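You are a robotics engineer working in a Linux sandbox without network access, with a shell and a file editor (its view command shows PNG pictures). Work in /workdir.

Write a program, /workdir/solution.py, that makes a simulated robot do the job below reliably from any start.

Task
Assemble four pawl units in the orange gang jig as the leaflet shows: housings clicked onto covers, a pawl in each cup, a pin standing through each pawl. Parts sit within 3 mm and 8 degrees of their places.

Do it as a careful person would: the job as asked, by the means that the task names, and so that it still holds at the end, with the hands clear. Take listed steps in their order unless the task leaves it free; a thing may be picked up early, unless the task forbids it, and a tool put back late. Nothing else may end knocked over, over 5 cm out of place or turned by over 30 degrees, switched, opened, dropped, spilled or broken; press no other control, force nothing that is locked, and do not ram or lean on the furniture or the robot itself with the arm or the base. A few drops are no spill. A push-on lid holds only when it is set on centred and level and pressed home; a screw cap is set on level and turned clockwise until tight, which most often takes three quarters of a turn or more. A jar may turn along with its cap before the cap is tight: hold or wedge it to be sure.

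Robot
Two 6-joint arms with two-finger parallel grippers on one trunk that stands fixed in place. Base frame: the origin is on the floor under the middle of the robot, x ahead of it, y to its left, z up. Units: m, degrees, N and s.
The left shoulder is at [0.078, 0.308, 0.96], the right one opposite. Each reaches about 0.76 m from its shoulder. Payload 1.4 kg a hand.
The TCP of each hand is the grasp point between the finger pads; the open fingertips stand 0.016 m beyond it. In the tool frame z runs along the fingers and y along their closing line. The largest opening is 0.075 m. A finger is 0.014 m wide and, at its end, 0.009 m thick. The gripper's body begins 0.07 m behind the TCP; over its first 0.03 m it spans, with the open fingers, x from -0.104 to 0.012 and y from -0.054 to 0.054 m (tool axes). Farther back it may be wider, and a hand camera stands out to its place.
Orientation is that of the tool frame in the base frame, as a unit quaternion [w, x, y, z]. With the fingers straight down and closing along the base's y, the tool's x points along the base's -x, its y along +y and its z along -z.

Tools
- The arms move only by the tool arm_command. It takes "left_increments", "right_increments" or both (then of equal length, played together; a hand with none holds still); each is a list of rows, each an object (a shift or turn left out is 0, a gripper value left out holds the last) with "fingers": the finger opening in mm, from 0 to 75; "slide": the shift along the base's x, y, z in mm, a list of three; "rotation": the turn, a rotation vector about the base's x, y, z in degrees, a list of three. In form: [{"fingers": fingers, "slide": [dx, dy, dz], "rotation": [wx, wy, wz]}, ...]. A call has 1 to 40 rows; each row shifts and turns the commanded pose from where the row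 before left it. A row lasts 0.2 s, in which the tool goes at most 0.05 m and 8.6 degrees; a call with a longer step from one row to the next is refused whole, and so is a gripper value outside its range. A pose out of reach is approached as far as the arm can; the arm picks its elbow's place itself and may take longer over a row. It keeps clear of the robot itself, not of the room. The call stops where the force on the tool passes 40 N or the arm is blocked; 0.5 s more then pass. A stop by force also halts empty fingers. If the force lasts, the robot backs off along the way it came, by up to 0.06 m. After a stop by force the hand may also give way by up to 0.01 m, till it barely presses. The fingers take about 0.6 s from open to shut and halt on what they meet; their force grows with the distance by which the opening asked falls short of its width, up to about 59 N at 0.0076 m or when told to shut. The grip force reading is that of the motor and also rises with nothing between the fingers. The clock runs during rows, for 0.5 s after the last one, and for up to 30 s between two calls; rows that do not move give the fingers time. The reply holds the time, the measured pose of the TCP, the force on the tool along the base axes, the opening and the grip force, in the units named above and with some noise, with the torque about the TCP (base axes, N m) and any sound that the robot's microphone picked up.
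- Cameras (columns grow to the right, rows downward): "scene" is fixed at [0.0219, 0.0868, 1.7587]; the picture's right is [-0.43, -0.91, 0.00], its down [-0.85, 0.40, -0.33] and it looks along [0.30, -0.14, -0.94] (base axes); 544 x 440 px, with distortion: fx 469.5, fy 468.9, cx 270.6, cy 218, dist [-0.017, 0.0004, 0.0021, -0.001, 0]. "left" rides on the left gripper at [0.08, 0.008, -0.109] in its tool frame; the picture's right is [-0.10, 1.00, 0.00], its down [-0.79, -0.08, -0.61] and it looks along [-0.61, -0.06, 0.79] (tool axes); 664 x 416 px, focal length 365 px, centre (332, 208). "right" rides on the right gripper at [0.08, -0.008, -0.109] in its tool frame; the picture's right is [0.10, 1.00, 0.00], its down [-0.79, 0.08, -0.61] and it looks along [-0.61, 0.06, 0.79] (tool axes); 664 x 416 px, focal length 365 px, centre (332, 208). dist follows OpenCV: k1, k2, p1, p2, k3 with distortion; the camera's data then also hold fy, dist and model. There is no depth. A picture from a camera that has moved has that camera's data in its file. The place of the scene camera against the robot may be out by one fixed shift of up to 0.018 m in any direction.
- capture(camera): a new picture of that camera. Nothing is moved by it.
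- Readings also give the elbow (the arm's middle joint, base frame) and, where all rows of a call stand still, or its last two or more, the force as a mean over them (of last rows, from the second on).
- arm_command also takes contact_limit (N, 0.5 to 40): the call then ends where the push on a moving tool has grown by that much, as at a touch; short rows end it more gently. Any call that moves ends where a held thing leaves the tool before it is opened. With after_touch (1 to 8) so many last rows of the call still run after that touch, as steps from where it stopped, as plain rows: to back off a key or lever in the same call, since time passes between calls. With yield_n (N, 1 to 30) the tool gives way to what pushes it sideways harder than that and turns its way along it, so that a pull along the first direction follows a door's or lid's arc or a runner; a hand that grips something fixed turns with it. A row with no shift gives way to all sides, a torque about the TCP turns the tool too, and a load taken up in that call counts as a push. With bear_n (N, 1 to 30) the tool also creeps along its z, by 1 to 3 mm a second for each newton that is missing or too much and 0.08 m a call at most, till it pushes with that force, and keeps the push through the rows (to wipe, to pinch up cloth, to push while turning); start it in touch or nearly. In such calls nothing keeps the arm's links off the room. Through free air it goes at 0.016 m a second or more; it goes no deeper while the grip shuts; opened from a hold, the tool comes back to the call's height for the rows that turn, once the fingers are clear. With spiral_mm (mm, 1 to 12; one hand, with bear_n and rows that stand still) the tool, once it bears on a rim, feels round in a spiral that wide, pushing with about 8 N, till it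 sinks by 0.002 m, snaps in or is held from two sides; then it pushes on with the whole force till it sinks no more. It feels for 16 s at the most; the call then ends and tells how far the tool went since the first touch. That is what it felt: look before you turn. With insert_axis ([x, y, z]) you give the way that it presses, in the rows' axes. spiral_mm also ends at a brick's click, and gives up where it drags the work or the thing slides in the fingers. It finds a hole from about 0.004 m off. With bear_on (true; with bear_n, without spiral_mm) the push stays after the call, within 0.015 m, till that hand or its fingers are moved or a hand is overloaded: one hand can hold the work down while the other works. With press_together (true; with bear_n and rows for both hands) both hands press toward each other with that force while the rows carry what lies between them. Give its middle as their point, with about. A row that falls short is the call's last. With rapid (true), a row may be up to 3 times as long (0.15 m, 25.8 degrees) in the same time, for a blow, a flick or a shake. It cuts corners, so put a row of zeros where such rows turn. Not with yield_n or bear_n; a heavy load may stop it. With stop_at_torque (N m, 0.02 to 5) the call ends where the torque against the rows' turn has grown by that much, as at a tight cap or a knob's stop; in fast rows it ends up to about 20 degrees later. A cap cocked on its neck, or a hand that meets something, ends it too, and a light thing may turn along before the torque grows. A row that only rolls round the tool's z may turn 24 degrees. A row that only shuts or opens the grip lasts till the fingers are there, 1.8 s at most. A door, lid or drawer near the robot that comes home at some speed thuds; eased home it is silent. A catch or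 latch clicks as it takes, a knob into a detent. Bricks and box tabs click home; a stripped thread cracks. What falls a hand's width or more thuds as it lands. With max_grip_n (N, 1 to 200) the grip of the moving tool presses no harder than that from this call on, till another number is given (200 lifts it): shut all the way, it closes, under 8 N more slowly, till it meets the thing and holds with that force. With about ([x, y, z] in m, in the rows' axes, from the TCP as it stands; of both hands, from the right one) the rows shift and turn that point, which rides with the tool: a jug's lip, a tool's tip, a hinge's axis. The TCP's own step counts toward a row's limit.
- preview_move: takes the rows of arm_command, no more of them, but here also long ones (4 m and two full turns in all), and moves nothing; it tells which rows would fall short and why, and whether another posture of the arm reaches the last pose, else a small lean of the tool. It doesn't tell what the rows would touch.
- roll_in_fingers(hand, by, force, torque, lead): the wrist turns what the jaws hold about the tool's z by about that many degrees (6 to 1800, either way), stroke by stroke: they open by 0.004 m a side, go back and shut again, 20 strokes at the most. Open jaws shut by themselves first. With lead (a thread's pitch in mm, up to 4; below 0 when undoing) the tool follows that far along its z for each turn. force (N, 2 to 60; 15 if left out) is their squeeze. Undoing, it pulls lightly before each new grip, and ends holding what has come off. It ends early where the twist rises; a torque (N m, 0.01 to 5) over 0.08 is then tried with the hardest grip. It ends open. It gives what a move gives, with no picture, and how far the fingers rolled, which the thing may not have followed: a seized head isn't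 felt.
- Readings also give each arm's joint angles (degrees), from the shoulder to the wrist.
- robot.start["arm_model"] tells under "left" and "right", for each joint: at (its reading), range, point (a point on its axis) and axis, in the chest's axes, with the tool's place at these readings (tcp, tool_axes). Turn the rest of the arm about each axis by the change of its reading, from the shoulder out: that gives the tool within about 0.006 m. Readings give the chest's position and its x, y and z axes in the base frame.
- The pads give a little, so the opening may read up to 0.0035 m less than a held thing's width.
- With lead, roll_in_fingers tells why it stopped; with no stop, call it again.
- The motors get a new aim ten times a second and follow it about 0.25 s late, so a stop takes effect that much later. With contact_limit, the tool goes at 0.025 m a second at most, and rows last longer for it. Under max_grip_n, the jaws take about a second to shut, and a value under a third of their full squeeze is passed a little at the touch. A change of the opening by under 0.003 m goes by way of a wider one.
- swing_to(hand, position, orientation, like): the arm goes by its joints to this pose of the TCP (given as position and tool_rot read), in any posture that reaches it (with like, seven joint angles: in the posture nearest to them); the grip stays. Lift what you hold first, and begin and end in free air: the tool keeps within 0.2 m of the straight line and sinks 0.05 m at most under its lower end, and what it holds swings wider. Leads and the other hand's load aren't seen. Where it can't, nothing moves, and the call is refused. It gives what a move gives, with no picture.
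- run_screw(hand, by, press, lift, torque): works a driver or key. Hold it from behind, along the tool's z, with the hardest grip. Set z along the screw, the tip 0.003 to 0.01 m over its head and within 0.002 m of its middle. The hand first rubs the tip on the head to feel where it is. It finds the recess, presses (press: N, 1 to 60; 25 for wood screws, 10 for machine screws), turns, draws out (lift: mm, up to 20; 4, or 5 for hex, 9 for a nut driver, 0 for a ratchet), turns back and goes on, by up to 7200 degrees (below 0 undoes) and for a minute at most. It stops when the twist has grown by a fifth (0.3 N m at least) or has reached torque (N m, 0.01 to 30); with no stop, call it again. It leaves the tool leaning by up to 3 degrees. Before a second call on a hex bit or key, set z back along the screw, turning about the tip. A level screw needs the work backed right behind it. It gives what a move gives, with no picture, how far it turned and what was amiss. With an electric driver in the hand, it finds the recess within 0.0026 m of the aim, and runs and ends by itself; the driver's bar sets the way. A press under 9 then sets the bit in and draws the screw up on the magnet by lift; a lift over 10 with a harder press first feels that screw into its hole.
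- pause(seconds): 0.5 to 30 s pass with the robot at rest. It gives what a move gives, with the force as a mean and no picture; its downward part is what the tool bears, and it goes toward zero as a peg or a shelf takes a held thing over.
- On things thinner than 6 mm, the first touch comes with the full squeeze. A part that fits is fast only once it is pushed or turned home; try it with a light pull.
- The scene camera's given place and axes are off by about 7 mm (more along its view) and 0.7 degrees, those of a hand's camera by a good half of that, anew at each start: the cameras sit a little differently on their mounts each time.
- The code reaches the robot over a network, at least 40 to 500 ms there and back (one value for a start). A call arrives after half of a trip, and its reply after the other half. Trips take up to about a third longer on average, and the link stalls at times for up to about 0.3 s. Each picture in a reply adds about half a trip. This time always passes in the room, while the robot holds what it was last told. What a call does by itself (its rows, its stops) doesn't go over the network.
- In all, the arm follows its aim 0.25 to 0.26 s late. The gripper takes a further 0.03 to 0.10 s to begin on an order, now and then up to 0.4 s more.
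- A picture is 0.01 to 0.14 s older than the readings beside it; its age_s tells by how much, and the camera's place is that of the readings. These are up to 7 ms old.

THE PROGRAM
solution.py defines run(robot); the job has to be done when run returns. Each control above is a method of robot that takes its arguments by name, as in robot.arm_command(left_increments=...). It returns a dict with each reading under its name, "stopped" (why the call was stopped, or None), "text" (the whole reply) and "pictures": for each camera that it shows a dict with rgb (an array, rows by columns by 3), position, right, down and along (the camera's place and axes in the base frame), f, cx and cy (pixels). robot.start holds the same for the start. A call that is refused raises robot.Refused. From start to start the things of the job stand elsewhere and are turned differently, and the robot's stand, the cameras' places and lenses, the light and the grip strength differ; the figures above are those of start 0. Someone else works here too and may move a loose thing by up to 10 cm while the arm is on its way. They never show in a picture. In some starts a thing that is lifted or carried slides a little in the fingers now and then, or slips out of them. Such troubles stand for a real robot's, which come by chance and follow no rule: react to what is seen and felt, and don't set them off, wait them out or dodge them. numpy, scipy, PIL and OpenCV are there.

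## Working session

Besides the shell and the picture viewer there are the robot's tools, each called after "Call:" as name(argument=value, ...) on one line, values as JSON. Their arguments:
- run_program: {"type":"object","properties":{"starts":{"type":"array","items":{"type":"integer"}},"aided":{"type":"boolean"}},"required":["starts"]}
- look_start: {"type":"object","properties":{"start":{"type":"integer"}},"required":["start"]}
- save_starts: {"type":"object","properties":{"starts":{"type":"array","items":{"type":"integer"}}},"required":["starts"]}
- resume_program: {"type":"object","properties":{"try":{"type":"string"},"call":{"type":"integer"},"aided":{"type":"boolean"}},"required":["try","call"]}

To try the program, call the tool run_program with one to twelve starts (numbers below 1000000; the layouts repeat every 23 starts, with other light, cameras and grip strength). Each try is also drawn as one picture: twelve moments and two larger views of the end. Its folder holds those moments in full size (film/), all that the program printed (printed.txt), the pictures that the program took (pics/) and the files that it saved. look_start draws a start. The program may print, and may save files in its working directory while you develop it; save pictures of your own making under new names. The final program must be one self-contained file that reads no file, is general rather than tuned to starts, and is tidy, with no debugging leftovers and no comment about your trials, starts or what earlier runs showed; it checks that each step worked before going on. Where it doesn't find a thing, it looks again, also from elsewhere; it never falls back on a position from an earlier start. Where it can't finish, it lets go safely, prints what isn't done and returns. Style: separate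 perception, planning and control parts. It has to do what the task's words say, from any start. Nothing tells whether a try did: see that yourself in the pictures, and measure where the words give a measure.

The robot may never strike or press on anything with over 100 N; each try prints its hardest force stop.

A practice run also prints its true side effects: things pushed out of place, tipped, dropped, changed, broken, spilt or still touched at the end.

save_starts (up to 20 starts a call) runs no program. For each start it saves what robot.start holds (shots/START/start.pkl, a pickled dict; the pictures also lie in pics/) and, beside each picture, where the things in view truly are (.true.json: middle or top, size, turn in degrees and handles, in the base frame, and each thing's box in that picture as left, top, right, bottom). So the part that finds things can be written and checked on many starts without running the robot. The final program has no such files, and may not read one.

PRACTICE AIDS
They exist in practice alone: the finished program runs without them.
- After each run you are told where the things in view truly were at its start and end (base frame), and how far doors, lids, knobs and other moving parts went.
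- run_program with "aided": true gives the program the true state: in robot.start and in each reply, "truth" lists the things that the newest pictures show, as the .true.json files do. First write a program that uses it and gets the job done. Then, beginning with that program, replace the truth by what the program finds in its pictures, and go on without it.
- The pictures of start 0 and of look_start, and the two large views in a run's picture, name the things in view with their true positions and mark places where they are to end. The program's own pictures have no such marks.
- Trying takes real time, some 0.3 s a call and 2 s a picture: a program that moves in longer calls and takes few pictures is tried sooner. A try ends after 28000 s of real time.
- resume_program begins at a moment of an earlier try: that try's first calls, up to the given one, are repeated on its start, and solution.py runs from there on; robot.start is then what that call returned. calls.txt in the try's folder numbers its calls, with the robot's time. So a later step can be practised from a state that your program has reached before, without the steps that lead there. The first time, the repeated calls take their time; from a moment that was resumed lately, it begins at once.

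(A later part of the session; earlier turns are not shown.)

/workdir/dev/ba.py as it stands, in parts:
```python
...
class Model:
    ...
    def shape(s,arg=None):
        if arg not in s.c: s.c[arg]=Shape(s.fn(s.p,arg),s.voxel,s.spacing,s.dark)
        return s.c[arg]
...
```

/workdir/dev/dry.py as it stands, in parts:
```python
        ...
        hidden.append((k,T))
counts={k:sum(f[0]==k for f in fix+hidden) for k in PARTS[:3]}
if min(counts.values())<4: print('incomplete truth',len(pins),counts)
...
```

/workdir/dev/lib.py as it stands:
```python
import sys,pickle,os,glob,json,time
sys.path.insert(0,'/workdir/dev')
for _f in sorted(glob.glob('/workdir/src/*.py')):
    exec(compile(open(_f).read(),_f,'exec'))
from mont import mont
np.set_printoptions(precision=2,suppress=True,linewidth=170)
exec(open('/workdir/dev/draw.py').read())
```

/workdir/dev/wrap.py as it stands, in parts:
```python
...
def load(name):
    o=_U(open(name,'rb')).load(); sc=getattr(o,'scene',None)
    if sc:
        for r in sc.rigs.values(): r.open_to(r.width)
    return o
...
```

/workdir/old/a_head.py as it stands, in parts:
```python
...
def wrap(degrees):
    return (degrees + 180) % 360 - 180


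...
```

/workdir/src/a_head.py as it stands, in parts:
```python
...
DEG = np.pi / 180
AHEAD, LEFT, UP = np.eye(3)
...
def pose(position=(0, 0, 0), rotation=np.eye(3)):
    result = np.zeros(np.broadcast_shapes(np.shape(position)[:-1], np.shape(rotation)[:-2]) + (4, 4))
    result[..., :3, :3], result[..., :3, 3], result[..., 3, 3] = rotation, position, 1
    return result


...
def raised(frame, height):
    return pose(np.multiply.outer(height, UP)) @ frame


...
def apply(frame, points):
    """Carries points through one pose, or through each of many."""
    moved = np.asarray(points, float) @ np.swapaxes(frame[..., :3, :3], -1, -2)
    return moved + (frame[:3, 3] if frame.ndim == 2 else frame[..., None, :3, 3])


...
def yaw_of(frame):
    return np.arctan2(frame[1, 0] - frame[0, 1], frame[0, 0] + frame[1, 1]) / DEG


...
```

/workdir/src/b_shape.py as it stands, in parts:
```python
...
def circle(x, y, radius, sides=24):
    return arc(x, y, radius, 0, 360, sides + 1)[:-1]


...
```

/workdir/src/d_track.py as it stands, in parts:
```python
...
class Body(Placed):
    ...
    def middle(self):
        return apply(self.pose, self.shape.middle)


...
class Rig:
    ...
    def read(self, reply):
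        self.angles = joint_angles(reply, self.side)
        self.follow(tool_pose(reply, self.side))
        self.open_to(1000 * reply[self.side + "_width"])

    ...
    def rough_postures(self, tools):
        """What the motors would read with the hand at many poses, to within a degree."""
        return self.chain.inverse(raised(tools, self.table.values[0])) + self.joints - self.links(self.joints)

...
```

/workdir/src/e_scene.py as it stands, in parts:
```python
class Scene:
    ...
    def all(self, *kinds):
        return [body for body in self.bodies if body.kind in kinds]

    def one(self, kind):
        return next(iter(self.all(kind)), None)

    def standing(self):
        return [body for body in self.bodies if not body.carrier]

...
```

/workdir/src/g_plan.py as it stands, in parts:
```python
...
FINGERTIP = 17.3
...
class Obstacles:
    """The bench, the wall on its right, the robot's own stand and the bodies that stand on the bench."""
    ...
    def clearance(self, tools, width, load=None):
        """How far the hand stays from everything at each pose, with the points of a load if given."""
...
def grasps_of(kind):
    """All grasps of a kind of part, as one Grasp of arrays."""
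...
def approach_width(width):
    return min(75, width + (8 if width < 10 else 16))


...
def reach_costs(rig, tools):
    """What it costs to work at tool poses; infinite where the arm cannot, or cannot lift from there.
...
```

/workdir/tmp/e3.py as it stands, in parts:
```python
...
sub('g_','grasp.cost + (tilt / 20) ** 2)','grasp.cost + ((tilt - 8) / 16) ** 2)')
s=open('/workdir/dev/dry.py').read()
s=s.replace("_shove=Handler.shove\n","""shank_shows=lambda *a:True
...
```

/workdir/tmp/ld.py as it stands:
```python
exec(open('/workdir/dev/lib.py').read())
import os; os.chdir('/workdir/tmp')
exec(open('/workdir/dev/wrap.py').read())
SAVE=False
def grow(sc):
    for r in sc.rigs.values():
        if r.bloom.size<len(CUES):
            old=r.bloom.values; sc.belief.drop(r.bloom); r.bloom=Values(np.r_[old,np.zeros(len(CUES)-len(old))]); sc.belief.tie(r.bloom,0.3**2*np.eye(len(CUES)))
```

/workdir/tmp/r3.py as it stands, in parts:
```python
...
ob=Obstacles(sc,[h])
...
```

Call:
run_program(starts=[36,37,38,39,40,42,44,45])

```text
start 36: the program ran to its end; ended at 156 s after 46 calls; force stops 0; side effects: none; picture: runs/038_start36/film.png
truly, at the start (base frame, m): small cover middle [0.259, -0.18, 0.75], turned 2.0 degrees; small cover middle [0.481, -0.405, 0.75], turned 175.0 degrees; small cover middle [0.477, -0.081, 0.75], turned -53.0 degrees; hub pawl middle [0.497, 0.168, 0.761], turned -10.0 degrees; small cover middle [0.314, -0.316, 0.75], turned -155.0 degrees; hub pawl middle [0.501, 0.113, 0.755], turned 23.0 degrees; small housing middle [0.328, 0.192, 0.757], turned 174.0 degrees; small housing middle [0.27, 0.353, 0.757], turned -41.0 degrees; small housing middle [0.63, 0.272, 0.757], turned -78.0 degrees; small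 housing middle [0.414, 0.379, 0.757], turned 115.0 degrees
truly, at the end (base frame, m): small cover middle [0.259, -0.18, 0.75], turned 2.0 degrees; hub pawl middle [0.495, 0.254, 0.761], turned -90.0 degrees; pivot pin middle [0.495, -0.184, 0.76], turned -90.0 degrees; small cover middle [0.481, -0.405, 0.75], turned 175.0 degrees; hub pawl middle [0.496, 0.21, 0.761], turned -50.0 degrees; pivot pin middle [0.495, -0.228, 0.76], turned -90.0 degrees; small cover middle [0.477, -0.081, 0.75], turned -53.0 degrees; hub pawl middle [0.497, 0.168, 0.761], turned -10.0 degrees; small cover middle [0.314, -0.316, 0.75], turned -155.0 degrees; small housing middle [0.328, 0.192, 0.757], turned 174.0 degrees; small housing middle [0.27, 0.353, 0.757], turned -41.0 degrees; small housing middle [0.63, 0.272, 0.757], turned -78.0 degrees; small housing middle [0.414, 0.379, 0.757], turned 115.0 degrees; leaflet middle [0.677, -0.065, 0.873], turned -80.0 degrees
20 [4, 4, 4, 4] 46

start 37: the program ran to its end; ended at 156 s after 45 calls; force stops 0; side effects: none; picture: runs/038_start37/film.png
truly, at the start (base frame, m): small cover middle [0.434, -0.409, 0.75], turned 8.0 degrees; hub pawl middle [0.557, 0.305, 0.753], turned -94.0 degrees; pivot pin middle [0.545, -0.134, 0.76], turned -90.0 degrees; small cover middle [0.321, -0.245, 0.75], turned -92.0 degrees; hub pawl middle [0.546, 0.26, 0.761], turned -50.0 degrees; small cover middle [0.433, -0.167, 0.75], turned -43.0 degrees; hub pawl middle [0.547, 0.218, 0.761], turned -10.0 degrees; small cover middle [0.696, -0.283, 0.75], turned 5.0 degrees; hub pawl middle [0.557, 0.156, 0.753], turned 58.0 degrees; small housing middle [0.336, 0.242, 0.757], turned -150.0 degrees; small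 housing middle [0.459, 0.237, 0.757], turned 174.0 degrees; small housing middle [0.324, 0.363, 0.757], turned -178.0 degrees; small housing middle [0.45, 0.399, 0.757], turned 140.0 degrees
truly, at the end (base frame, m): small cover middle [0.434, -0.409, 0.75], turned 8.0 degrees; hub pawl middle [0.557, 0.305, 0.753], turned -94.0 degrees; pivot pin middle [0.545, -0.134, 0.76], turned -90.0 degrees; small cover middle [0.321, -0.245, 0.75], turned -92.0 degrees; hub pawl middle [0.546, 0.26, 0.761], turned -50.0 degrees; small cover middle [0.433, -0.167, 0.75], turned -43.0 degrees; hub pawl middle [0.547, 0.218, 0.761], turned -10.0 degrees; small cover middle [0.696, -0.283, 0.75], turned 5.0 degrees; hub pawl middle [0.557, 0.156, 0.753], turned 58.0 degrees; small housing middle [0.336, 0.242, 0.757], turned -150.0 degrees; small housing middle [0.459, 0.237, 0.757], turned 174.0 degrees; small housing middle [0.324, 0.363, 0.757], turned -178.0 degrees; small housing middle [0.45, 0.399, 0.757], turned 140.0 degrees; leaflet middle [0.748, 0.006, 0.873], turned -89.0 degrees
20 [4, 4, 4, 4] 45

start 38: the program ran to its end; ended at 147 s after 45 calls; force stops 0; side effects: none; picture: runs/038_start38/film.png
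truly, at the start (base frame, m): small cover middle [0.334, -0.097, 0.75], turned 111.0 degrees; hub pawl middle [0.531, 0.353, 0.753], turned -88.0 degrees; pivot pin middle [0.545, -0.084, 0.76], turned -90.0 degrees; small cover middle [0.342, -0.254, 0.75], turned -62.0 degrees; hub pawl middle [0.546, 0.31, 0.761], turned -50.0 degrees; pivot pin middle [0.545, -0.128, 0.76], turned -90.0 degrees; small cover middle [0.531, 0.017, 0.75], turned -176.0 degrees; hub pawl middle [0.547, 0.268, 0.761], turned -10.0 degrees; pivot pin middle [0.545, -0.172, 0.76], turned -90.0 degrees; small cover middle [0.458, -0.353, 0.75], turned -136.0 degrees; hub pawl middle [0.555, 0.216, 0.755], turned 41.0 degrees; pivot pin middle [0.545, -0.216, 0.76], turned -90.0 degrees; small housing middle [0.332, 0.264, 0.757], turned -178.0 degrees; small housing middle [0.372, 0.451, 0.757], turned -118.0 degrees; small housing middle [0.453, 0.222, 0.757], turned 107.0 degrees; small housing middle [0.661, 0.338, 0.757], turned -8.0 degrees
truly, at the end (base frame, m): small cover middle [0.334, -0.097, 0.75], turned 111.0 degrees; hub pawl middle [0.531, 0.353, 0.753], turned -88.0 degrees; small cover middle [0.342, -0.254, 0.75], turned -62.0 degrees; hub pawl middle [0.546, 0.31, 0.761], turned -50.0 degrees; small cover middle [0.531, 0.017, 0.75], turned -176.0 degrees; hub pawl middle [0.547, 0.268, 0.761], turned -10.0 degrees; small cover middle [0.458, -0.353, 0.75], turned -136.0 degrees; hub pawl middle [0.555, 0.216, 0.755], turned 41.0 degrees; small housing middle [0.332, 0.264, 0.757], turned -178.0 degrees; small housing middle [0.372, 0.451, 0.757], turned -118.0 degrees; small housing middle [0.453, 0.222, 0.757], turned 107.0 degrees; small housing middle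 [0.661, 0.338, 0.757], turned -8.0 degrees; leaflet middle [0.704, -0.032, 0.873], turned -95.0 degrees
20 [4, 4, 4, 4] 45

start 39: the program ran to its end; ended at 178 s after 45 calls; force stops 0; side effects: none; picture: runs/038_start39/film.png
truly, at the start (base frame, m): small cover middle [0.422, -0.474, 0.75], turned 18.0 degrees; pivot pin middle [0.545, -0.184, 0.76], turned -90.0 degrees; small cover middle [0.348, -0.369, 0.75], turned -93.0 degrees; hub pawl middle [0.546, 0.21, 0.761], turned -50.0 degrees; pivot pin middle [0.545, -0.228, 0.76], turned -90.0 degrees; small cover middle [0.383, -0.263, 0.75], turned -24.0 degrees; hub pawl middle [0.557, 0.174, 0.753], turned 1.0 degrees; pivot pin middle [0.545, -0.272, 0.76], turned -90.0 degrees; small cover middle [0.702, -0.295, 0.75], turned 92.0 degrees; hub pawl middle [0.558, 0.118, 0.753], turned 45.0 degrees; pivot pin middle [0.545, -0.316, 0.76], turned -90.0 degrees; small housing middle [0.346, 0.152, 0.757], turned -9.0 degrees; small housing middle [0.307, 0.295, 0.757], turned -22.0 degrees; small housing middle [0.469, 0.128, 0.757], turned 146.0 degrees; small housing middle [0.429, 0.318, 0.757], turned 172.0 degrees
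truly, at the end (base frame, m): small cover middle [0.422, -0.474, 0.75], turned 18.0 degrees; pivot pin middle [0.545, -0.184, 0.76], turned -90.0 degrees; small cover middle [0.348, -0.369, 0.75], turned -93.0 degrees; pivot pin middle [0.545, -0.228, 0.76], turned -90.0 degrees; small cover middle [0.383, -0.263, 0.75], turned -24.0 degrees; hub pawl middle [0.557, 0.174, 0.753], turned 1.0 degrees; pivot pin middle [0.545, -0.272, 0.76], turned -90.0 degrees; small cover middle [0.702, -0.295, 0.75], turned 92.0 degrees; hub pawl middle [0.558, 0.118, 0.753], turned 45.0 degrees; pivot pin middle [0.545, -0.316, 0.76], turned -90.0 degrees; small housing middle [0.346, 0.152, 0.757], turned -9.0 degrees; small housing middle [0.307, 0.295, 0.757], turned -22.0 degrees; small housing middle [0.469, 0.128, 0.757], turned 146.0 degrees; small housing middle [0.429, 0.318, 0.757], turned 172.0 degrees; leaflet middle [0.686, 0.02, 0.873], turned -91.0 degrees
20 [4, 4, 4, 4] 45

start 40: the program ran to its end; ended at 145 s after 45 calls; force stops 0; side effects: none; picture: runs/038_start40/film.png
truly, at the start (base frame, m): small cover middle [0.316, -0.159, 0.75], turned 14.0 degrees; hub pawl middle [0.53, 0.342, 0.753], turned -68.0 degrees; pivot pin middle [0.545, -0.084, 0.76], turned -90.0 degrees; small cover middle [0.442, -0.287, 0.75], turned -39.0 degrees; hub pawl middle [0.546, 0.31, 0.761], turned -50.0 degrees; pivot pin middle [0.545, -0.128, 0.76], turned -90.0 degrees; small cover middle [0.436, -0.145, 0.75], turned 20.0 degrees; hub pawl middle [0.547, 0.268, 0.761], turned -8.0 degrees; pivot pin middle [0.545, -0.172, 0.76], turned -90.0 degrees; small cover middle [0.633, -0.236, 0.75], turned -152.0 degrees; hub pawl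 middle [0.546, 0.212, 0.753], turned 26.0 degrees; pivot pin middle [0.545, -0.216, 0.76], turned -90.0 degrees; small housing middle [0.334, 0.245, 0.757], turned 37.0 degrees; small housing middle [0.572, 0.066, 0.757], turned -168.0 degrees; small housing middle [0.326, 0.42, 0.757], turned -160.0 degrees; small housing middle [0.446, 0.396, 0.757], turned 44.0 degrees
truly, at the end (base frame, m): small cover middle [0.316, -0.159, 0.75], turned 14.0 degrees; hub pawl middle [0.53, 0.342, 0.753], turned -68.0 degrees; small cover middle [0.442, -0.287, 0.75], turned -39.0 degrees; hub pawl middle [0.546, 0.31, 0.761], turned -50.0 degrees; small cover middle [0.436, -0.145, 0.75], turned 20.0 degrees; hub pawl middle [0.547, 0.268, 0.761], turned -8.0 degrees; small cover middle [0.633, -0.236, 0.75], turned -152.0 degrees; hub pawl middle [0.546, 0.212, 0.753], turned 26.0 degrees; small housing middle [0.334, 0.245, 0.757], turned 37.0 degrees; small housing middle [0.572, 0.066, 0.757], turned -168.0 degrees; small housing middle [0.326, 0.42, 0.757], turned -160.0 degrees; small housing middle [0.446, 0.396, 0.757], turned 44.0 degrees; leaflet middle [0.737, 0.101, 0.873], turned -90.0 degrees
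20 [4, 4, 4, 4] 45

start 42: the program ran to its end; ended at 116 s after 38 calls; force stops 0; side effects: none; picture: runs/038_start42/film.png
truly, at the start (base frame, m): small cover middle [0.29, -0.119, 0.75], turned -33.0 degrees; hub pawl middle [0.556, 0.346, 0.753], turned -94.0 degrees; pivot pin middle [0.545, -0.084, 0.76], turned -90.0 degrees; small cover middle [0.359, -0.29, 0.75], turned -100.0 degrees; hub pawl middle [0.531, 0.298, 0.752], turned -39.0 degrees; pivot pin middle [0.545, -0.128, 0.76], turned -90.0 degrees; small cover middle [0.422, -0.152, 0.75], turned -42.0 degrees; hub pawl middle [0.547, 0.268, 0.761], turned -10.0 degrees; pivot pin middle [0.545, -0.172, 0.76], turned -90.0 degrees; small cover middle [0.558, 0.028, 0.75], turned 31.0 degrees; hub pawl middle [0.548, 0.212, 0.753], turned 32.0 degrees; small housing middle [0.331, 0.247, 0.757], turned -14.0 degrees; small housing middle [0.314, 0.362, 0.757], turned -107.0 degrees; small housing middle [0.447, 0.26, 0.757], turned 17.0 degrees; small housing middle [0.43, 0.434, 0.757], turned -97.0 degrees
truly, at the end (base frame, m): small cover middle [0.29, -0.119, 0.75], turned -33.0 degrees; small cover middle [0.359, -0.29, 0.75], turned -100.0 degrees; hub pawl middle [0.531, 0.298, 0.752], turned -39.0 degrees; small cover middle [0.422, -0.152, 0.75], turned -42.0 degrees; hub pawl middle [0.547, 0.268, 0.761], turned -10.0 degrees; small cover middle [0.558, 0.028, 0.75], turned 31.0 degrees; hub pawl middle [0.548, 0.212, 0.753], turned 32.0 degrees; small housing middle [0.331, 0.247, 0.757], turned -14.0 degrees; small housing middle [0.447, 0.26, 0.757], turned 17.0 degrees; small housing middle [0.43, 0.434, 0.757], turned -97.0 degrees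; leaflet middle [0.743, 0.031, 0.873], turned -83.0 degrees
20 [4, 4, 4, 4] 38

start 44: the program ran to its end; ended at 171 s after 49 calls; force stops 0; side effects: none; picture: runs/038_start44/film.png
truly, at the start (base frame, m): small cover middle [0.451, -0.192, 0.75], turned -175.0 degrees; hub pawl middle [0.545, 0.304, 0.761], turned -90.0 degrees; pivot pin middle [0.545, -0.134, 0.76], turned -90.0 degrees; small cover middle [0.344, -0.172, 0.75], turned 106.0 degrees; hub pawl middle [0.546, 0.26, 0.761], turned -50.0 degrees; pivot pin middle [0.545, -0.178, 0.76], turned -90.0 degrees; small cover middle [0.644, -0.329, 0.75], turned 16.0 degrees; hub pawl middle [0.547, 0.218, 0.761], turned -10.0 degrees; pivot pin middle [0.545, -0.222, 0.76], turned -90.0 degrees; small cover middle [0.444, -0.296, 0.75], turned -77.0 degrees; hub pawl middle [0.545, 0.162, 0.753], turned 22.0 degrees; pivot pin middle [0.545, -0.266, 0.76], turned -90.0 degrees; small housing middle [0.617, 0.4, 0.757], turned 81.0 degrees; small housing middle [0.321, 0.393, 0.757], turned -176.0 degrees; small housing middle [0.334, 0.241, 0.757], turned -90.0 degrees; small housing middle [0.453, 0.349, 0.757], turned 113.0 degrees
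truly, at the end (base frame, m): small cover middle [0.451, -0.192, 0.75], turned -175.0 degrees; hub pawl middle [0.545, 0.304, 0.761], turned -90.0 degrees; small cover middle [0.344, -0.172, 0.75], turned 106.0 degrees; hub pawl middle [0.546, 0.26, 0.761], turned -50.0 degrees; small cover middle [0.644, -0.329, 0.75], turned 16.0 degrees; hub pawl middle [0.547, 0.218, 0.761], turned -10.0 degrees; small cover middle [0.444, -0.296, 0.75], turned -77.0 degrees; hub pawl middle [0.545, 0.162, 0.753], turned 22.0 degrees; small housing middle [0.617, 0.4, 0.757], turned 81.0 degrees; small housing middle [0.321, 0.393, 0.757], turned -176.0 degrees; small housing middle [0.334, 0.241, 0.757], turned -90.0 degrees; small housing middle [0.453, 0.349, 0.757], turned 113.0 degrees; leaflet middle [0.706, 0.068, 0.873], turned -91.0 degrees
20 [4, 4, 4, 4] 49

start 45: the program ran to its end; ended at 190 s after 48 calls; force stops 0; side effects: none; picture: runs/038_start45/film.png
truly, at the start (base frame, m): small cover middle [0.478, 0.031, 0.75], turned 35.0 degrees; hub pawl middle [0.482, 0.252, 0.753], turned -91.0 degrees; pivot pin middle [0.495, -0.184, 0.76], turned -90.0 degrees; small cover middle [0.304, -0.433, 0.75], turned -114.0 degrees; hub pawl middle [0.496, 0.21, 0.761], turned -50.0 degrees; pivot pin middle [0.495, -0.228, 0.76], turned -90.0 degrees; small cover middle [0.378, -0.226, 0.75], turned 104.0 degrees; hub pawl middle [0.497, 0.168, 0.761], turned -10.0 degrees; small cover middle [0.476, -0.437, 0.75], turned -67.0 degrees; hub pawl middle [0.481, 0.109, 0.755], turned -143.0 degrees; small housing middle [0.252, 0.122, 0.757], turned -143.0 degrees; small housing middle [0.271, 0.251, 0.757], turned -123.0 degrees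; small housing middle [0.395, 0.195, 0.757], turned 168.0 degrees; small housing middle [0.545, 0.339, 0.757], turned 4.0 degrees; leaflet middle [0.678, -0.133, 0.873], turned -90.0 degrees
truly, at the end (base frame, m): small cover middle [0.478, 0.031, 0.75], turned 35.0 degrees; hub pawl middle [0.482, 0.252, 0.753], turned -91.0 degrees; pivot pin middle [0.495, -0.184, 0.76], turned -90.0 degrees; small cover middle [0.304, -0.433, 0.75], turned -114.0 degrees; hub pawl middle [0.496, 0.21, 0.761], turned -50.0 degrees; small cover middle [0.378, -0.226, 0.75], turned 104.0 degrees; hub pawl middle [0.497, 0.168, 0.761], turned -10.0 degrees; small cover middle [0.476, -0.437, 0.75], turned -67.0 degrees; hub pawl middle [0.481, 0.109, 0.755], turned -143.0 degrees; small housing middle [0.252, 0.122, 0.757], turned -143.0 degrees; small housing middle [0.271, 0.251, 0.757], turned -123.0 degrees; small housing middle [0.395, 0.195, 0.757], turned 168.0 degrees; small housing middle [0.545, 0.339, 0.757], turned 4.0 degrees; leaflet middle [0.678, -0.133, 0.873], turned -90.0 degrees
20 [4, 4, 4, 4] 48
```

```bash
cd /workdir; python3 - <<'EOF'
s=open('dev/dry.py').read()
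s=s.replace("counts={k:","""if len(sys.argv)>3:
    _g=dict(globals()); exec(open('/workdir/dev/wrap.py').read().replace("Scene.observe=_observe","").replace("Arm.move=_move","").replace("Arm.command=_command",""),_g)
    _sc=_g['load'](sys.argv[3]).scene
    fix=[(b.kind,b.pose) for b in _sc.bodies if b.kind not in('pin','pawl')]; hidden=[('pawl',b.pose) for b in _sc.all('pawl')]
    X,ry=_sc.one('rack').pose[:2,3]
counts={k:""")
open('dev/dry.py','w').write(s)
EOF
export OMP_NUM_THREADS=1 OPENBLAS_NUM_THREADS=1
d(){ for n in "$@"; do MAXT=4 python3 dev/dry.py $((n%23)) 0 /workdir/runs/038_start$n/state.pkl 2>&1 | tail -3; done; }
d 36 38 40 44 & d 37 39 42 45; wait; grep -h "jig" runs/038_start36/log.txt | tail -1;  grep -h "  cover" runs/038_start36/log.txt | tail -4
```

```text
14 0 X 535 ry -201 done [4, 4, 4, 4] calls 715 t 1124 cpu 145 grips 17 shove 0 coll 2 moved 0 | 
13 0 X 484 ry -247 done [4, 4, 4, 4] calls 750 t 1185 cpu 176 grips 18 shove 0 coll 1 moved 0 | 
16 0 X 545 ry -266 done [4, 4, 4, 0] calls 528 t 850 cpu 90 grips 12 shove 0 coll 1 moved 0 | Trouble: no cover can be picked up. Trouble: no cover can be picked up. Trouble: no cover can be picked up. Trouble: no cover can be picked up. STOPPED 
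15 0 X 555 ry -131 done [4, 4, 4, 4] calls 751 t 1206 cpu 151 grips 18 shove 0 coll 0 moved 0 | 
19 0 X 543 ry -153 done [4, 4, 4, 4] calls 694 t 1073 cpu 118 grips 18 shove 0 coll 1 moved 0 | 
17 0 X 529 ry -163 done [4, 4, 4, 4] calls 815 t 1313 cpu 172 grips 18 shove 0 coll 3 moved 0 | 
22 0 X 505 ry -239 done [4, 4, 4, 0] calls 610 t 978 cpu 156 grips 13 shove 0 coll 1 moved 0 | Trouble: no cover can be picked up. Trouble: no cover can be picked up. Trouble: no cover can be picked up. Trouble: no cover can be picked up. STOPPED 
Still running in the background as job /tmp/bash_jobs.1000/3bf32c834e0f (pid 28736).
```

```bash
cd /workdir; sed -n '1,140p' src/c_models.py; sed -n '1,170p' src/b_shape.py | grep -n "def \|class " ; cat /tmp/bash_jobs.1000/3bf32c834e0f/stdout | tail -8
```

```text
# The jig and the parts share their axes when assembled: x runs to the far, wavy edge, and the
# origin of a cover or housing lies on its post's axis, level with its lowest point.
PARTS = ("cover", "housing", "pawl", "pin")
PLATE = 15.9
STATIONS = ((52, -50), (52, 50), (-52, -50), (-52, 50))
SLOTS = (-66, -22, 22, 66)
RACK_FLOOR = 8
BOLT = (14, 82)
CUP = (-25.45, 16.97)
BODY_RADIUS = 29.03
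LUGS = ((39.9, 32.0), (34.7, 32.0), (30.5, -32.0), (11.87, -32.0), (-23.4, -21.88))
WAVE = np.c_[[33.3, 35.8, 37.5, 38.9, 39.9, 40.6, 40.6, 40.3, 40.3, 40.9, 41.7, 43.1, 44.3, 44.0],
             [-29, -25.5, -21.4, -16.3, -10.2, -3.1, 4.1, 10.2, 16.3, 19.4, 21.9, 24.4, 27, 29]]
PAWL_FLANK = np.array([(8.9, 1.5), (7.5, 2.4), (4.2, 4.2), (1.6, 5.7), (-1.8, 5.9), (-4.3, 7.55),
                       (-5.73, 7.5), (-5.0, 3.4), (-5.7, 1.75)])
PAWL_CORNERS = ((9.57, 0, 0), (-5.73, 7.5, 0), (-5.73, -7.5, 0))
PAWL_PLATE, PAWL_HEIGHT = 3.16, 9.52
PIN_LENGTH = 25.0
# The bench top (near right corner, far left corner) from the pin rack that is bolted to it.
BENCH = ((-300, -350), (410, 750))
# Where each part rests: covers and housings above the table, pawls and pins above the housing's origin.
SEATS = {"cover": PLATE + 1.5, "housing": PLATE + 20.8, "pawl": 9.3, "pin": 3.8}

# A way to hold a part: the tool's pose in the part's axes as the fingers begin to close and once they
# have squared it up, the width between the pads, and a point of the part that they centre.
Grasp = collections.namedtuple("Grasp", "pose settled width pinch cost")

# Sections of a finger as it shows in pictures: z, back, front, and the inner and outer face beyond half the opening.
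FINGER = ((-60, -80, 6.45, 5.1, 25), (-52.9, -72.1, 6.45, 5.1, 25),
          (-10.2, -27.9, 5.9, 0.54, 7.54), (16, -6.3, 6, 0, 2.7))


def finger_solids(sections, opening):
    for sign in (1, -1):
        rings = [box(back, front, *sorted(sign * (opening / 2 + np.array(faces))))
                 for _, back, front, *faces in sections]
        for k in range(len(rings) - 1):
            yield Solid(rings[k], sections[k][0], sections[k + 1][0], rings[k + 1],
                        side="finger" if k else None)


def hand_shape():
    palm = Solid(box(-104, 12, -29, 29), -75, -57)
    return Jaws([*finger_solids(FINGER, Jaws.GAP), palm], 0.8, 1.5, "dark")


def jig_shape():
    solids = [Solid(box(-101.85, 101.85, -99.9, 99.9), 0, PLATE - 0.7, rim="orange")]
    upright = functools.partial(Solid, z0=PLATE - 0.7, side="on orange")
    solids += [upright(circle(x, y, 3.8, 16), z1=PLATE + 0.8) for x, y in grid((-94, 94), (-92, 92))]
    for x, y in STATIONS:
        solids += [
            upright(circle(x, y, 12.8), z1=PLATE + 14),
            upright(box(x + 13.3, x + 20.75, y - 11.7, y + 11.7), z1=PLATE + 13.4),
            upright(circle(x - 27.67, y + 18.44, 3.08, 12), z1=PLATE + 19.7, rim="white"),
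            Solid(circle(x, y, 8.58), PLATE + 14, PLATE + 29.6, side="any"),
            Solid(circle(x, y, 8.58), PLATE + 29.6, PLATE + 34.8, circle(x, y, 5.3), rim="white")]
        for guide in ((x + 21.17, y + 32.2), (x + 21.17, y - 32.2)):
            solids += [
                upright(circle(*guide, 2.41, 12), z1=PLATE + 22.4),
                Solid(circle(*guide, 2.41, 12), PLATE + 22.4, PLATE + 27.9, circle(*guide, 0.5, 12),
                      side="any")]
    return Shape(solids, 0.9, 1.5)


def bolted_strip():
    bolts = [Solid(circle(BOLT[0], y, 4, 16), 7.2, 8.6, side="dark") for y in (-BOLT[1], BOLT[1])]
    return [Solid(box(-19.87, 19.87, -87.93, 87.93), 0, 7.2, rim="blue"), *bolts]


def strip_shape():
    solids = bolted_strip() + [Solid(box(-19.3, 19.3, -87.3, 87.3), 7, 8)]
    for y in SLOTS:
        solids += [Solid(circle(0, y, 4.5, 16), 8, 16, side="any"), Solid(circle(0, y, 1.2, 8), 16, 20)]
    return Shape(solids, 0.5, 1.5)


def rack_shape():
    solids = bolted_strip() + [Solid(box(-8, 8, -80, 80), 7.2, 16.8, rim="any")]
    solids += [Solid(circle(0, y, 2.25, 12), RACK_FLOOR, 16.8, rim="blue", bore=True) for y in SLOTS]
    return Shape(solids, 0.5, 1.5)


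def leaflet_shape():
    """The stand, with the origin in the middle of its front foot."""
    foot = Solid(np.roll(box(0, 30, -210, 210), 2, 0), 0, 1, rim="white", marked=3)
    return Shape([Solid(box(8, 193, -202, 202), 0, 267, box(92, 101, -202, 202)), foot], 4, 8)


def lug_solids(places, z0, z1, around=(0, 0), side=None):
    for x, y in places:
        outward = unit((0, y) if x > 0 else np.subtract((x, y), around))
        heading = np.arctan2(outward[1], outward[0]) / DEG
        end = arc(x, y, 2.3, heading - 90, heading + 90, 7)
        yield Solid(np.vstack([end[0] - 3.2 * outward, end, end[-1] - 3.2 * outward]), z0, z1, rim="white", side=side)
        yield Solid(circle(x, y, 0.86, 6), z0, z1, rim="white", bore=True)


def shell_solids(z0, z1, lip_z0, lip_heights):
    """The plate that cover and housing share, and its wavy edge."""
    heights = np.interp(WAVE[:, 1], np.linspace(-29, 29, 5), lip_heights)
    yield Solid(np.vstack([arc(0, 0, BODY_RADIUS - 1, 90, 270, 25), WAVE * (1, 0.965) - (1.5, 0)]), z0, z1)
    yield Solid(np.vstack([WAVE, WAVE[::-1] - (2, 0)]), lip_z0, np.r_[heights, heights[::-1]],
                rim="white", marked=len(WAVE) - 1)


def wall_outline(left_end, right_end):
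    outer, inner = (np.vstack([[(left_end, r)], arc(0, 0, r, 90, 270, 25), [(right_end, -r)]])
                    for r in (BODY_RADIUS, BODY_RADIUS - 1.5))
    return np.vstack([outer, inner[::-1]])


def cover_shape():
    return Shape([*shell_solids(11.5, 13.7, 13.5, (15.6, 16.7, 17.0, 16.6, 17.8)),
                  Solid(wall_outline(44, 33), 11.5, 18.4, rim="white", marked=26),
                  *lug_solids((*LUGS, (-20.07, 25.07)), 15.3, 18.3),
                  Solid(circle(0, 0, 9.65), 11, 13.7, rim="white", bore=True)], 0.5, 1.2, "pale")


def housing_shape():
    return Shape([*shell_solids(0, 7.5, 0, (8.9, 8.2, 8.0, 8.25, 7.4)),
                  Solid(wall_outline(25, 25), 0, 7.95, rim="white", marked=26),
                  *lug_solids(LUGS, 0, 2.95),
                  *lug_solids(((-21.84, 30.37), (-37.4, 23.88), (-36.75, 9.05)), 7.4, 14.35, CUP, "neutral"),
                  Solid(circle(0, 0, 11.22), 7, 34.35, rim="white"),
                  Solid(circle(*CUP, 12.25), 6.5, 15.3, rim="white", side="neutral"),
                  Solid(circle(0, 0, 9.77), 0, 34.35, rim="white", bore=True),
                  Solid(circle(*CUP, 10.81), 9.3, 15.3, rim="white", bore=True),
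                  Solid(circle(*CUP, 1.5, 12), 0, 9.3, rim="white", bore=True)], 0.5, 1.2, "pale")


def pawl_shape():
    """The pawl stands on its flat side, with the broad lobe along x."""
    outline = np.vstack([[(9.57, 0)], PAWL_FLANK, [(-5.93, 0)], PAWL_FLANK[::-1] * (1, -1)])
    return Shape([Solid(outline, 0, PAWL_PLATE, side="grey"),
                  Solid(circle(0, 0, 3.8, 20), PAWL_PLATE, PAWL_HEIGHT, side="grey")], 0.25, 0.7, "dark")


def pin_shape():
    shank = circle(0, 0, 1.48, 12)
5:def arc(x, y, radius, first, last, count):
10:def circle(x, y, radius, sides=24):
14:def box(x0, x1, y0, y1):
18:class Solid:
25:    def __init__(self, outline, z0, z1, top=None, rim=None, side=None, bore=False, marked=None):
31:    def edges(self):
45:    def skin(self, spacing):
56:def thinned(points, spacing):
60:class Shape:
66:    def __init__(self, solids, voxel, spacing, shade=None):
78:    def _voxels(self):
90:    def _sample_edges(self):
107:    def distance(self, points):
114:    def bounds(self):
117:    def lumps(self):
121:    def meets(self, eye, directions, far):
137:class Jaws(Shape):
143:    def opened(self, width):
150:    def stretched(self, points):
153:    def lumps(self):
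156:    def distance(self, points):
160:    def bounds(self):
22 0 X 505 ry -239 done [4, 4, 4, 0] calls 610 t 978 cpu 156 grips 13 shove 0 coll 1 moved 0 | Trouble: no cover can be picked up. Trouble: no cover can be picked up. Trouble: no cover can be picked up. Trouble: no cover can be picked up. STOPPED 
21 0 X 554 ry -194 done [4, 4, 4, 4] calls 709 t 1128 cpu 125 grips 16 shove 0 coll 0 moved 0 | 
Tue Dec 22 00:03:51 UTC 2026
[46 156s]   jig [328.5 -27.8  25.5] z0 0.12 yaw 0.3 tilt 0.1 
[46 156s]   cover [ 248.7 -178.3   15.1] z0 0.16 yaw 2.2 tilt 0.1 
[46 156s]   cover [ 304.3 -313.5   15.1] z0 0.12 yaw -154.6 tilt 0.0 
[46 156s]   cover [ 471.1 -401.3   14.9] z0 0.0 yaw 175.7 tilt 0.0 
[46 156s]   cover [466.  -78.2  15. ] z0 0.1 yaw -53.2 tilt 0.0 
```

```bash
cd /workdir; cat > tmp/m5.py <<'EOF'
exec(open('/workdir/tmp/ld.py').read())
def top(sc,name,c=None,R=None):
    S=1.1; im=np.full((int(800*S),int(1200*S),3),255,np.uint8)
    P=lambda p:(int((600-p[1])*S),int((900-p[0])*S))
    for b in sc.standing():
        pts=apply(b.pose,b.shape.skin)
        for p in pts[np.argsort(pts[:,2])]:
            cv2.circle(im,P(p),1,(int(max(0,200-p[2]*4)),int(min(255,p[2]*5)),120),-1)
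    for r in sc.rigs.values(): cv2.circle(im,P((178,r.chain.points[0,1])),5,(0,0,255),-1); print(r.chain.points[:2].round())
    return cv2.resize(im,None,fx=0.62,fy=0.62,interpolation=cv2.INTER_AREA)
ims=[]
for n in (36,39,45,37):
    J=load(f'/workdir/runs/038_start{n}/state.pkl'); ims.append(top(J.scene,n))
    for b in J.scene.all('cover','jig','leaflet'): print(n,b.kind,b.pose[:2,3].round(),round(yaw_of(b.pose)))
cv2.imwrite('/workdir/tmp/m.png',np.vstack([np.hstack(ims[:2]),np.hstack(ims[2:])]))
EOF
python3 tmp/m5.py
```

```text
[[ 60. 300. 919.]
 [ 78. 308. 960.]]
[[  60. -300.  919.]
 [  75. -313.  960.]]
36 cover [ 241. -179.] 2
36 cover [ 311. -310.] -155
36 cover [ 479. -402.] 176
36 jig [329. -28.] 0
36 cover [461. -72.] -53
36 leaflet [575. -80.] 9
[[ 60. 300. 919.]
 [ 79. 306. 960.]]
[[  60. -300.  919.]
 [  80. -297.  960.]]
39 jig [397. -42.] -2
39 cover [ 407. -489.] 16
39 cover [ 345. -371.] -95
39 cover [ 376. -271.] -25
39 cover [ 701. -324.] 90
39 leaflet [600.   5.] -3
[[ 60. 300. 919.]
 [ 79. 307. 960.]]
[[  60. -300.  919.]
 [  78. -291.  960.]]
45 cover [477.  37.] 37
45 jig [346. -22.] 1
45 cover [ 390. -224.] 105
45 cover [ 487. -419.] -65
45 cover [ 322. -418.] -113
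45 leaflet [ 595. -125.] 0
[[ 60. 300. 919.]
 [ 78. 309. 960.]]
[[  60. -300.  919.]
 [  78. -292.  960.]]
37 jig [380.  19.] 0
37 cover [ 312. -238.] -92
37 cover [ 417. -410.] 9
37 cover [ 417. -163.] -43
37 cover [ 678. -284.] 5
37 leaflet [645.   5.] 0
```

View /workdir/tmp/m.png

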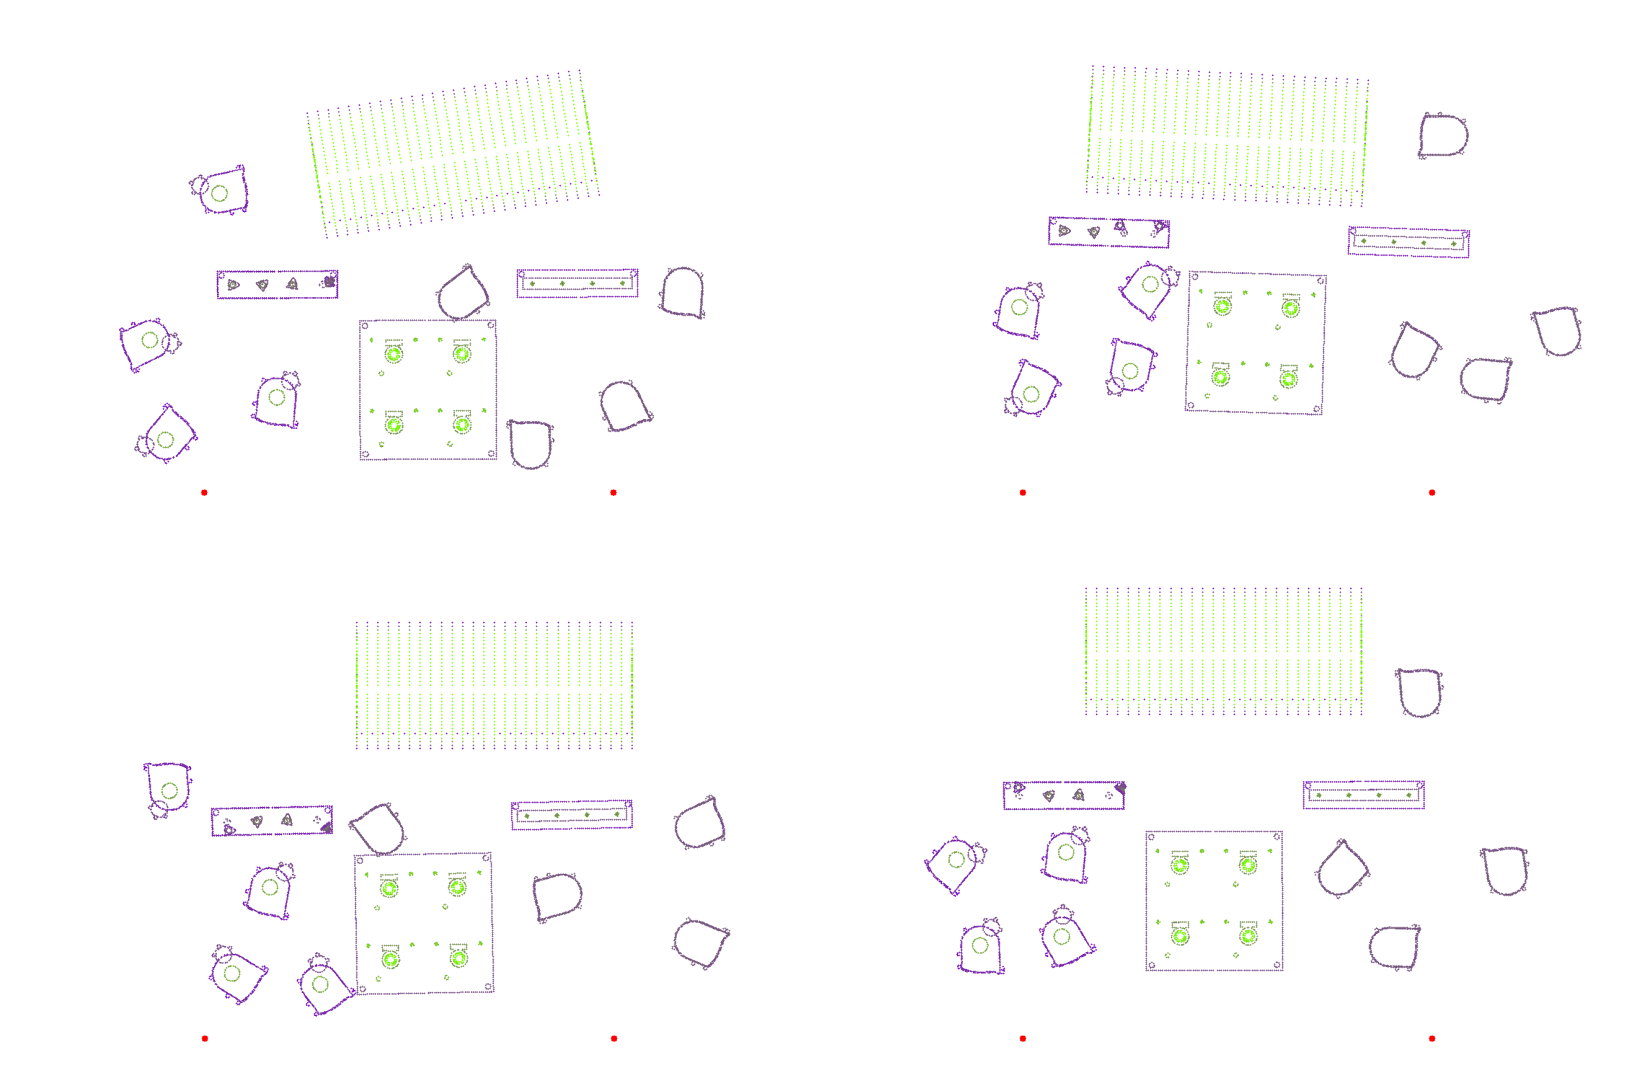

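```bash
cd /workdir; cat tmp/r3.py; ls -d runs/*start20 runs/*start66 runs/*start112 runs/*start43; cat > tmp/m6.py <<'EOF'
exec(open('/workdir/tmp/ld.py').read())
for n,key in ((39,lambda b:-b.middle[0]),(45,lambda b:-b.middle[1]),(36,lambda b:-b.middle[1])):
    J=load(f'/workdir/runs/038_start{n}/state.pkl'); sc=J.scene
    part=min(sc.all('cover'),key=key); print(n,part.pose[:3,3],yaw_of(part.pose))
    g=grasps_of('cover'); tools=part.pose@g.pose; ob=Obstacles(sc,[part])
    for side,rig in sc.rigs.items():
        c=reach_costs(rig,tools); q=rig.rough_postures(tools); q2=rig.rough_postures(raised(tools,60))
        for i in range(len(tools)):
            if not np.isfinite(q[i]).all() or (n!=39 and not c[i]<3): continue
            w=g.width[i]
            room=[ob.clearance(raised(tools[i:i+1],l),o)[0] for l,o in ((0,w),(0,w+5),(0,approach_width(w)),(10,approach_width(w)),(22,approach_width(w)))]
            if n==39 or room[0]>0.3: print(side,i,round(w),round(c[i],1),(q[i]/DEG).round(),(q2[i]/DEG).round(),np.round(room,1),tools[i][:3,2],apply(g.pose[i],FINGERTIP*UP))
rig=sc.rigs['left']; print(rig.chain.points,rig.chain.tool, rig.chain.home/DEG)
EOF
python3 tmp/m6.py
```

```text
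exec(open('/workdir/tmp/rp.py').read())
R=Rec('036_start112'); J=R.ck(230); sc=J.scene; rig=sc.rigs['left']
for b in sc.bodies: print(b.kind,fmt(b.pose))
h=[b for b in sc.all('housing') if b.loose][0]
print('errors',rig.errors.values[0]/DEG,'table',rig.table.values)
ob=Obstacles(sc,[h])
for lean in (40,44,48,50,52,56,60):
  for back,z,shift in ((3,28,0),(1,30,4),(-1,30,4)):
    Rr=hand_rotations(-2.4,lean); tool=pose(h.pose[:3,3]+z*UP,Rr)@pose((-shift,0,back-FINGERTIP))
    q=rig.rough_postures(raised(tool,np.array([0,10,30,60])))/DEG
    c,r=hand_corners(38); low=(apply(tool,c)[:,2]-r)[-8:].min()
    print(lean,back,z,shift,'q3',q[:,2].round(0),'q',q[0].round(0),'camera low',low.round(1),'clear',ob.clearance(tool[None],38).round(1))
runs/027_start20
runs/028_start66
runs/036_start112
39 [ 701.14 -324.03    0.01] 90.20862251660236
right 53 70 2.2 [ 1. 71. 49. 20. 90.  1.] [ 1. 66. 44. 29. 90.  1.] [-0.3 -0.3 -0.3  9.5 21.4] [ 0.64  0.   -0.77] [ 5.8  -3.21 10.67]
right 54 70 2.9 [ 0. 65. 67.  0. 90.  1.] [ 0. 58. 65.  9. 90.  1.] [-21.8 -21.8 -21.8 -12.1  -0.2] [ 0.74  0.   -0.67] [ 5.8  -3.72 11.15]
45 [477.31  37.36   0.24] 36.52814651248475
left 1 58 0.2 [28. 68. 48. 64. 89. 68.] [28. 65. 40. 75. 89. 68.] [ 2.8  1.8  0.   5.3 16.8] [-0. -0. -1.] [ 0.5  0.  11. ]
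left 2 58 0.2 [28. 68. 48. 64. 89. 68.] [28. 65. 41. 75. 89. 68.] [ 2.8  1.8  0.   3.7 14.8] [-0. -0. -1.] [0.5 0.  9. ]
left 3 58 0.1 [31. 62. 58. 57. 96. 70.] [31. 58. 51. 67. 96. 70.] [ 2.9  1.7  0.   4.8 15.9] [ 0.11  0.08 -0.99] [ 1.06  0.   11.04]
left 4 58 0.1 [31. 63. 58. 56. 96. 70.] [31. 59. 51. 67. 96. 70.] [ 3.   1.7  0.   3.2 14. ] [ 0.11  0.08 -0.99] [1.34 0.   9.06]
left 5 58 0.3 [ 34.  59.  65.  51. 104.  72.] [ 34.  54.  59.  61. 104.  72.] [ 3.1  1.5  0.   4.3 15.2] [ 0.22  0.16 -0.96] [ 1.6   0.   11.15]
left 6 58 0.3 [ 34.  59.  65.  50. 104.  72.] [ 34.  54.  59.  61. 104.  72.] [ 3.1  1.5  0.   2.4 13.5] [ 0.22  0.16 -0.96] [2.15 0.   9.23]
left 7 58 0.7 [ 37.  56.  70.  46. 112.  74.] [ 37.  51.  65.  56. 112.  74.] [ 2.7  1.1  0.   3.6 14.7] [ 0.33  0.24 -0.91] [ 2.13  0.   11.35]
left 8 58 0.7 [ 37.  56.  70.  45. 112.  74.] [ 37.  51.  65.  55. 112.  74.] [ 2.4  1.1  0.   2.2 13.2] [ 0.33  0.24 -0.91] [2.94 0.   9.52]
left 9 58 1.3 [ 40.  55.  74.  41. 120.  76.] [ 40.  49.  70.  51. 120.  76.] [ 2.   0.5  0.   3.3 14.2] [ 0.43  0.31 -0.85] [ 2.62  0.   11.61]
left 10 58 1.3 [ 39.  55.  74.  41. 120.  76.] [ 39.  50.  70.  51. 120.  76.] [ 1.1  0.5  0.   2.5 13.2] [ 0.43  0.31 -0.85] [3.68 0.   9.91]
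left 27 58 0.6 [  32.   65.   53.   68.   74. -109.] [  32.   61.   45.   79.   74. -109.] [ 2.7  0.9  0.   6.9 13.3] [-0.22 -0.16 -0.96] [-0.6   0.   11.15]
left 28 58 0.5 [  32.   65.   53.   68.   74. -109.] [  32.   61.   46.   79.   74. -109.] [ 1.4  0.   0.   5.  11.6] [-0.22 -0.16 -0.96] [-2.12  0.    9.51]
right 5 58 0.5 [38. 67. 49. 51. 91.  1.] [38. 64. 41. 62. 91.  1.] [ 3.1  1.5  0.   4.3 15.2] [ 0.22  0.16 -0.96] [ 1.6   0.   11.15]
right 6 58 0.5 [38. 67. 49. 51. 91.  1.] [38. 64. 41. 61. 91.  1.] [ 3.1  1.5  0.   2.4 13.5] [ 0.22  0.16 -0.96] [2.15 0.   9.23]
right 7 58 0.7 [38. 57. 70. 32. 91.  1.] [38. 52. 65. 42. 91.  1.] [ 2.7  1.1  0.   3.6 14.7] [ 0.33  0.24 -0.91] [ 2.13  0.   11.35]
right 8 58 0.7 [38. 57. 70. 32. 91.  1.] [38. 52. 65. 41. 91.  1.] [ 2.4  1.1  0.   2.2 13.2] [ 0.33  0.24 -0.91] [2.94 0.   9.52]
right 9 58 1.3 [38. 51. 85. 15. 92.  1.] [38. 45. 81. 25. 92.  1.] [ 2.   0.5  0.   3.3 14.2] [ 0.43  0.31 -0.85] [ 2.62  0.   11.61]
right 10 58 1.3 [38. 51. 85. 15. 92.  1.] [38. 45. 81. 25. 92.  1.] [ 1.1  0.5  0.   2.5 13.2] [ 0.43  0.31 -0.85] [3.68 0.   9.91]
36 [461.44 -72.07   0.1 ] -53.210101902636666
right 37 70 0.1 [29. 66. 51. 61. 90. -6.] [29. 63. 44. 71. 90. -6.] [ 2.7  1.1  0.9  4.5 16.5] [-0.  0. -1.] [5.8 0.  9.5]
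right 38 70 0.1 [28. 56. 70. 44. 89. -6.] [28. 51. 65. 54. 89. -6.] [ 2.6  1.   0.9  3.9 15.6] [ 0.11  0.08 -0.99] [5.8  0.7  9.55]
right 39 70 0.3 [28. 49. 85. 29. 87. -6.] [28. 43. 80. 39. 87. -6.] [ 2.2  0.8  0.7  3.7 14.9] [ 0.22  0.17 -0.96] [5.8  1.38 9.69]
right 40 70 0.7 [27. 43. 97. 14. 86. -6.] [27. 36. 94. 25. 86. -6.] [ 1.8  0.8  0.6  3.9 14.4] [ 0.33  0.24 -0.91] [5.8  2.03 9.93]
right 41 70 1.3 [ 27.  39. 108.  -1.  85.  -6.] [ 27.  31. 105.  10.  85.  -6.] [ 1.2  0.8  0.6  4.1 14.1] [ 0.42  0.32 -0.85] [ 5.8   2.65 10.26]
right 42 70 2.0 [ 26.  37. 118. -16.  84.  -6.] [ 26.  27. 115.  -4.  84.  -6.] [ 0.3  0.   0.   3.6 11.3] [ 0.51  0.39 -0.77] [ 5.8   3.21 10.67]
[[  60.06  300.09  919.2 ]
 [  78.26  308.38  960.1 ]
 [ 101.26  319.08 1222.9 ]
 [ 330.08  424.33 1237.7 ]
 [ 366.49  441.13 1164.1 ]
 [ 330.68  425.03 1128.4 ]] [[ -1.    -0.     0.   286.99]
 [ -0.     1.     0.01 426.94]
 [ -0.     0.01  -1.   997.4 ]
 [  0.     0.     0.     1.  ]] [-24.72   5.52  94.87  79.15  90.69 -24.66]ls: cannot access 'runs/*start43': No such file or directory
```

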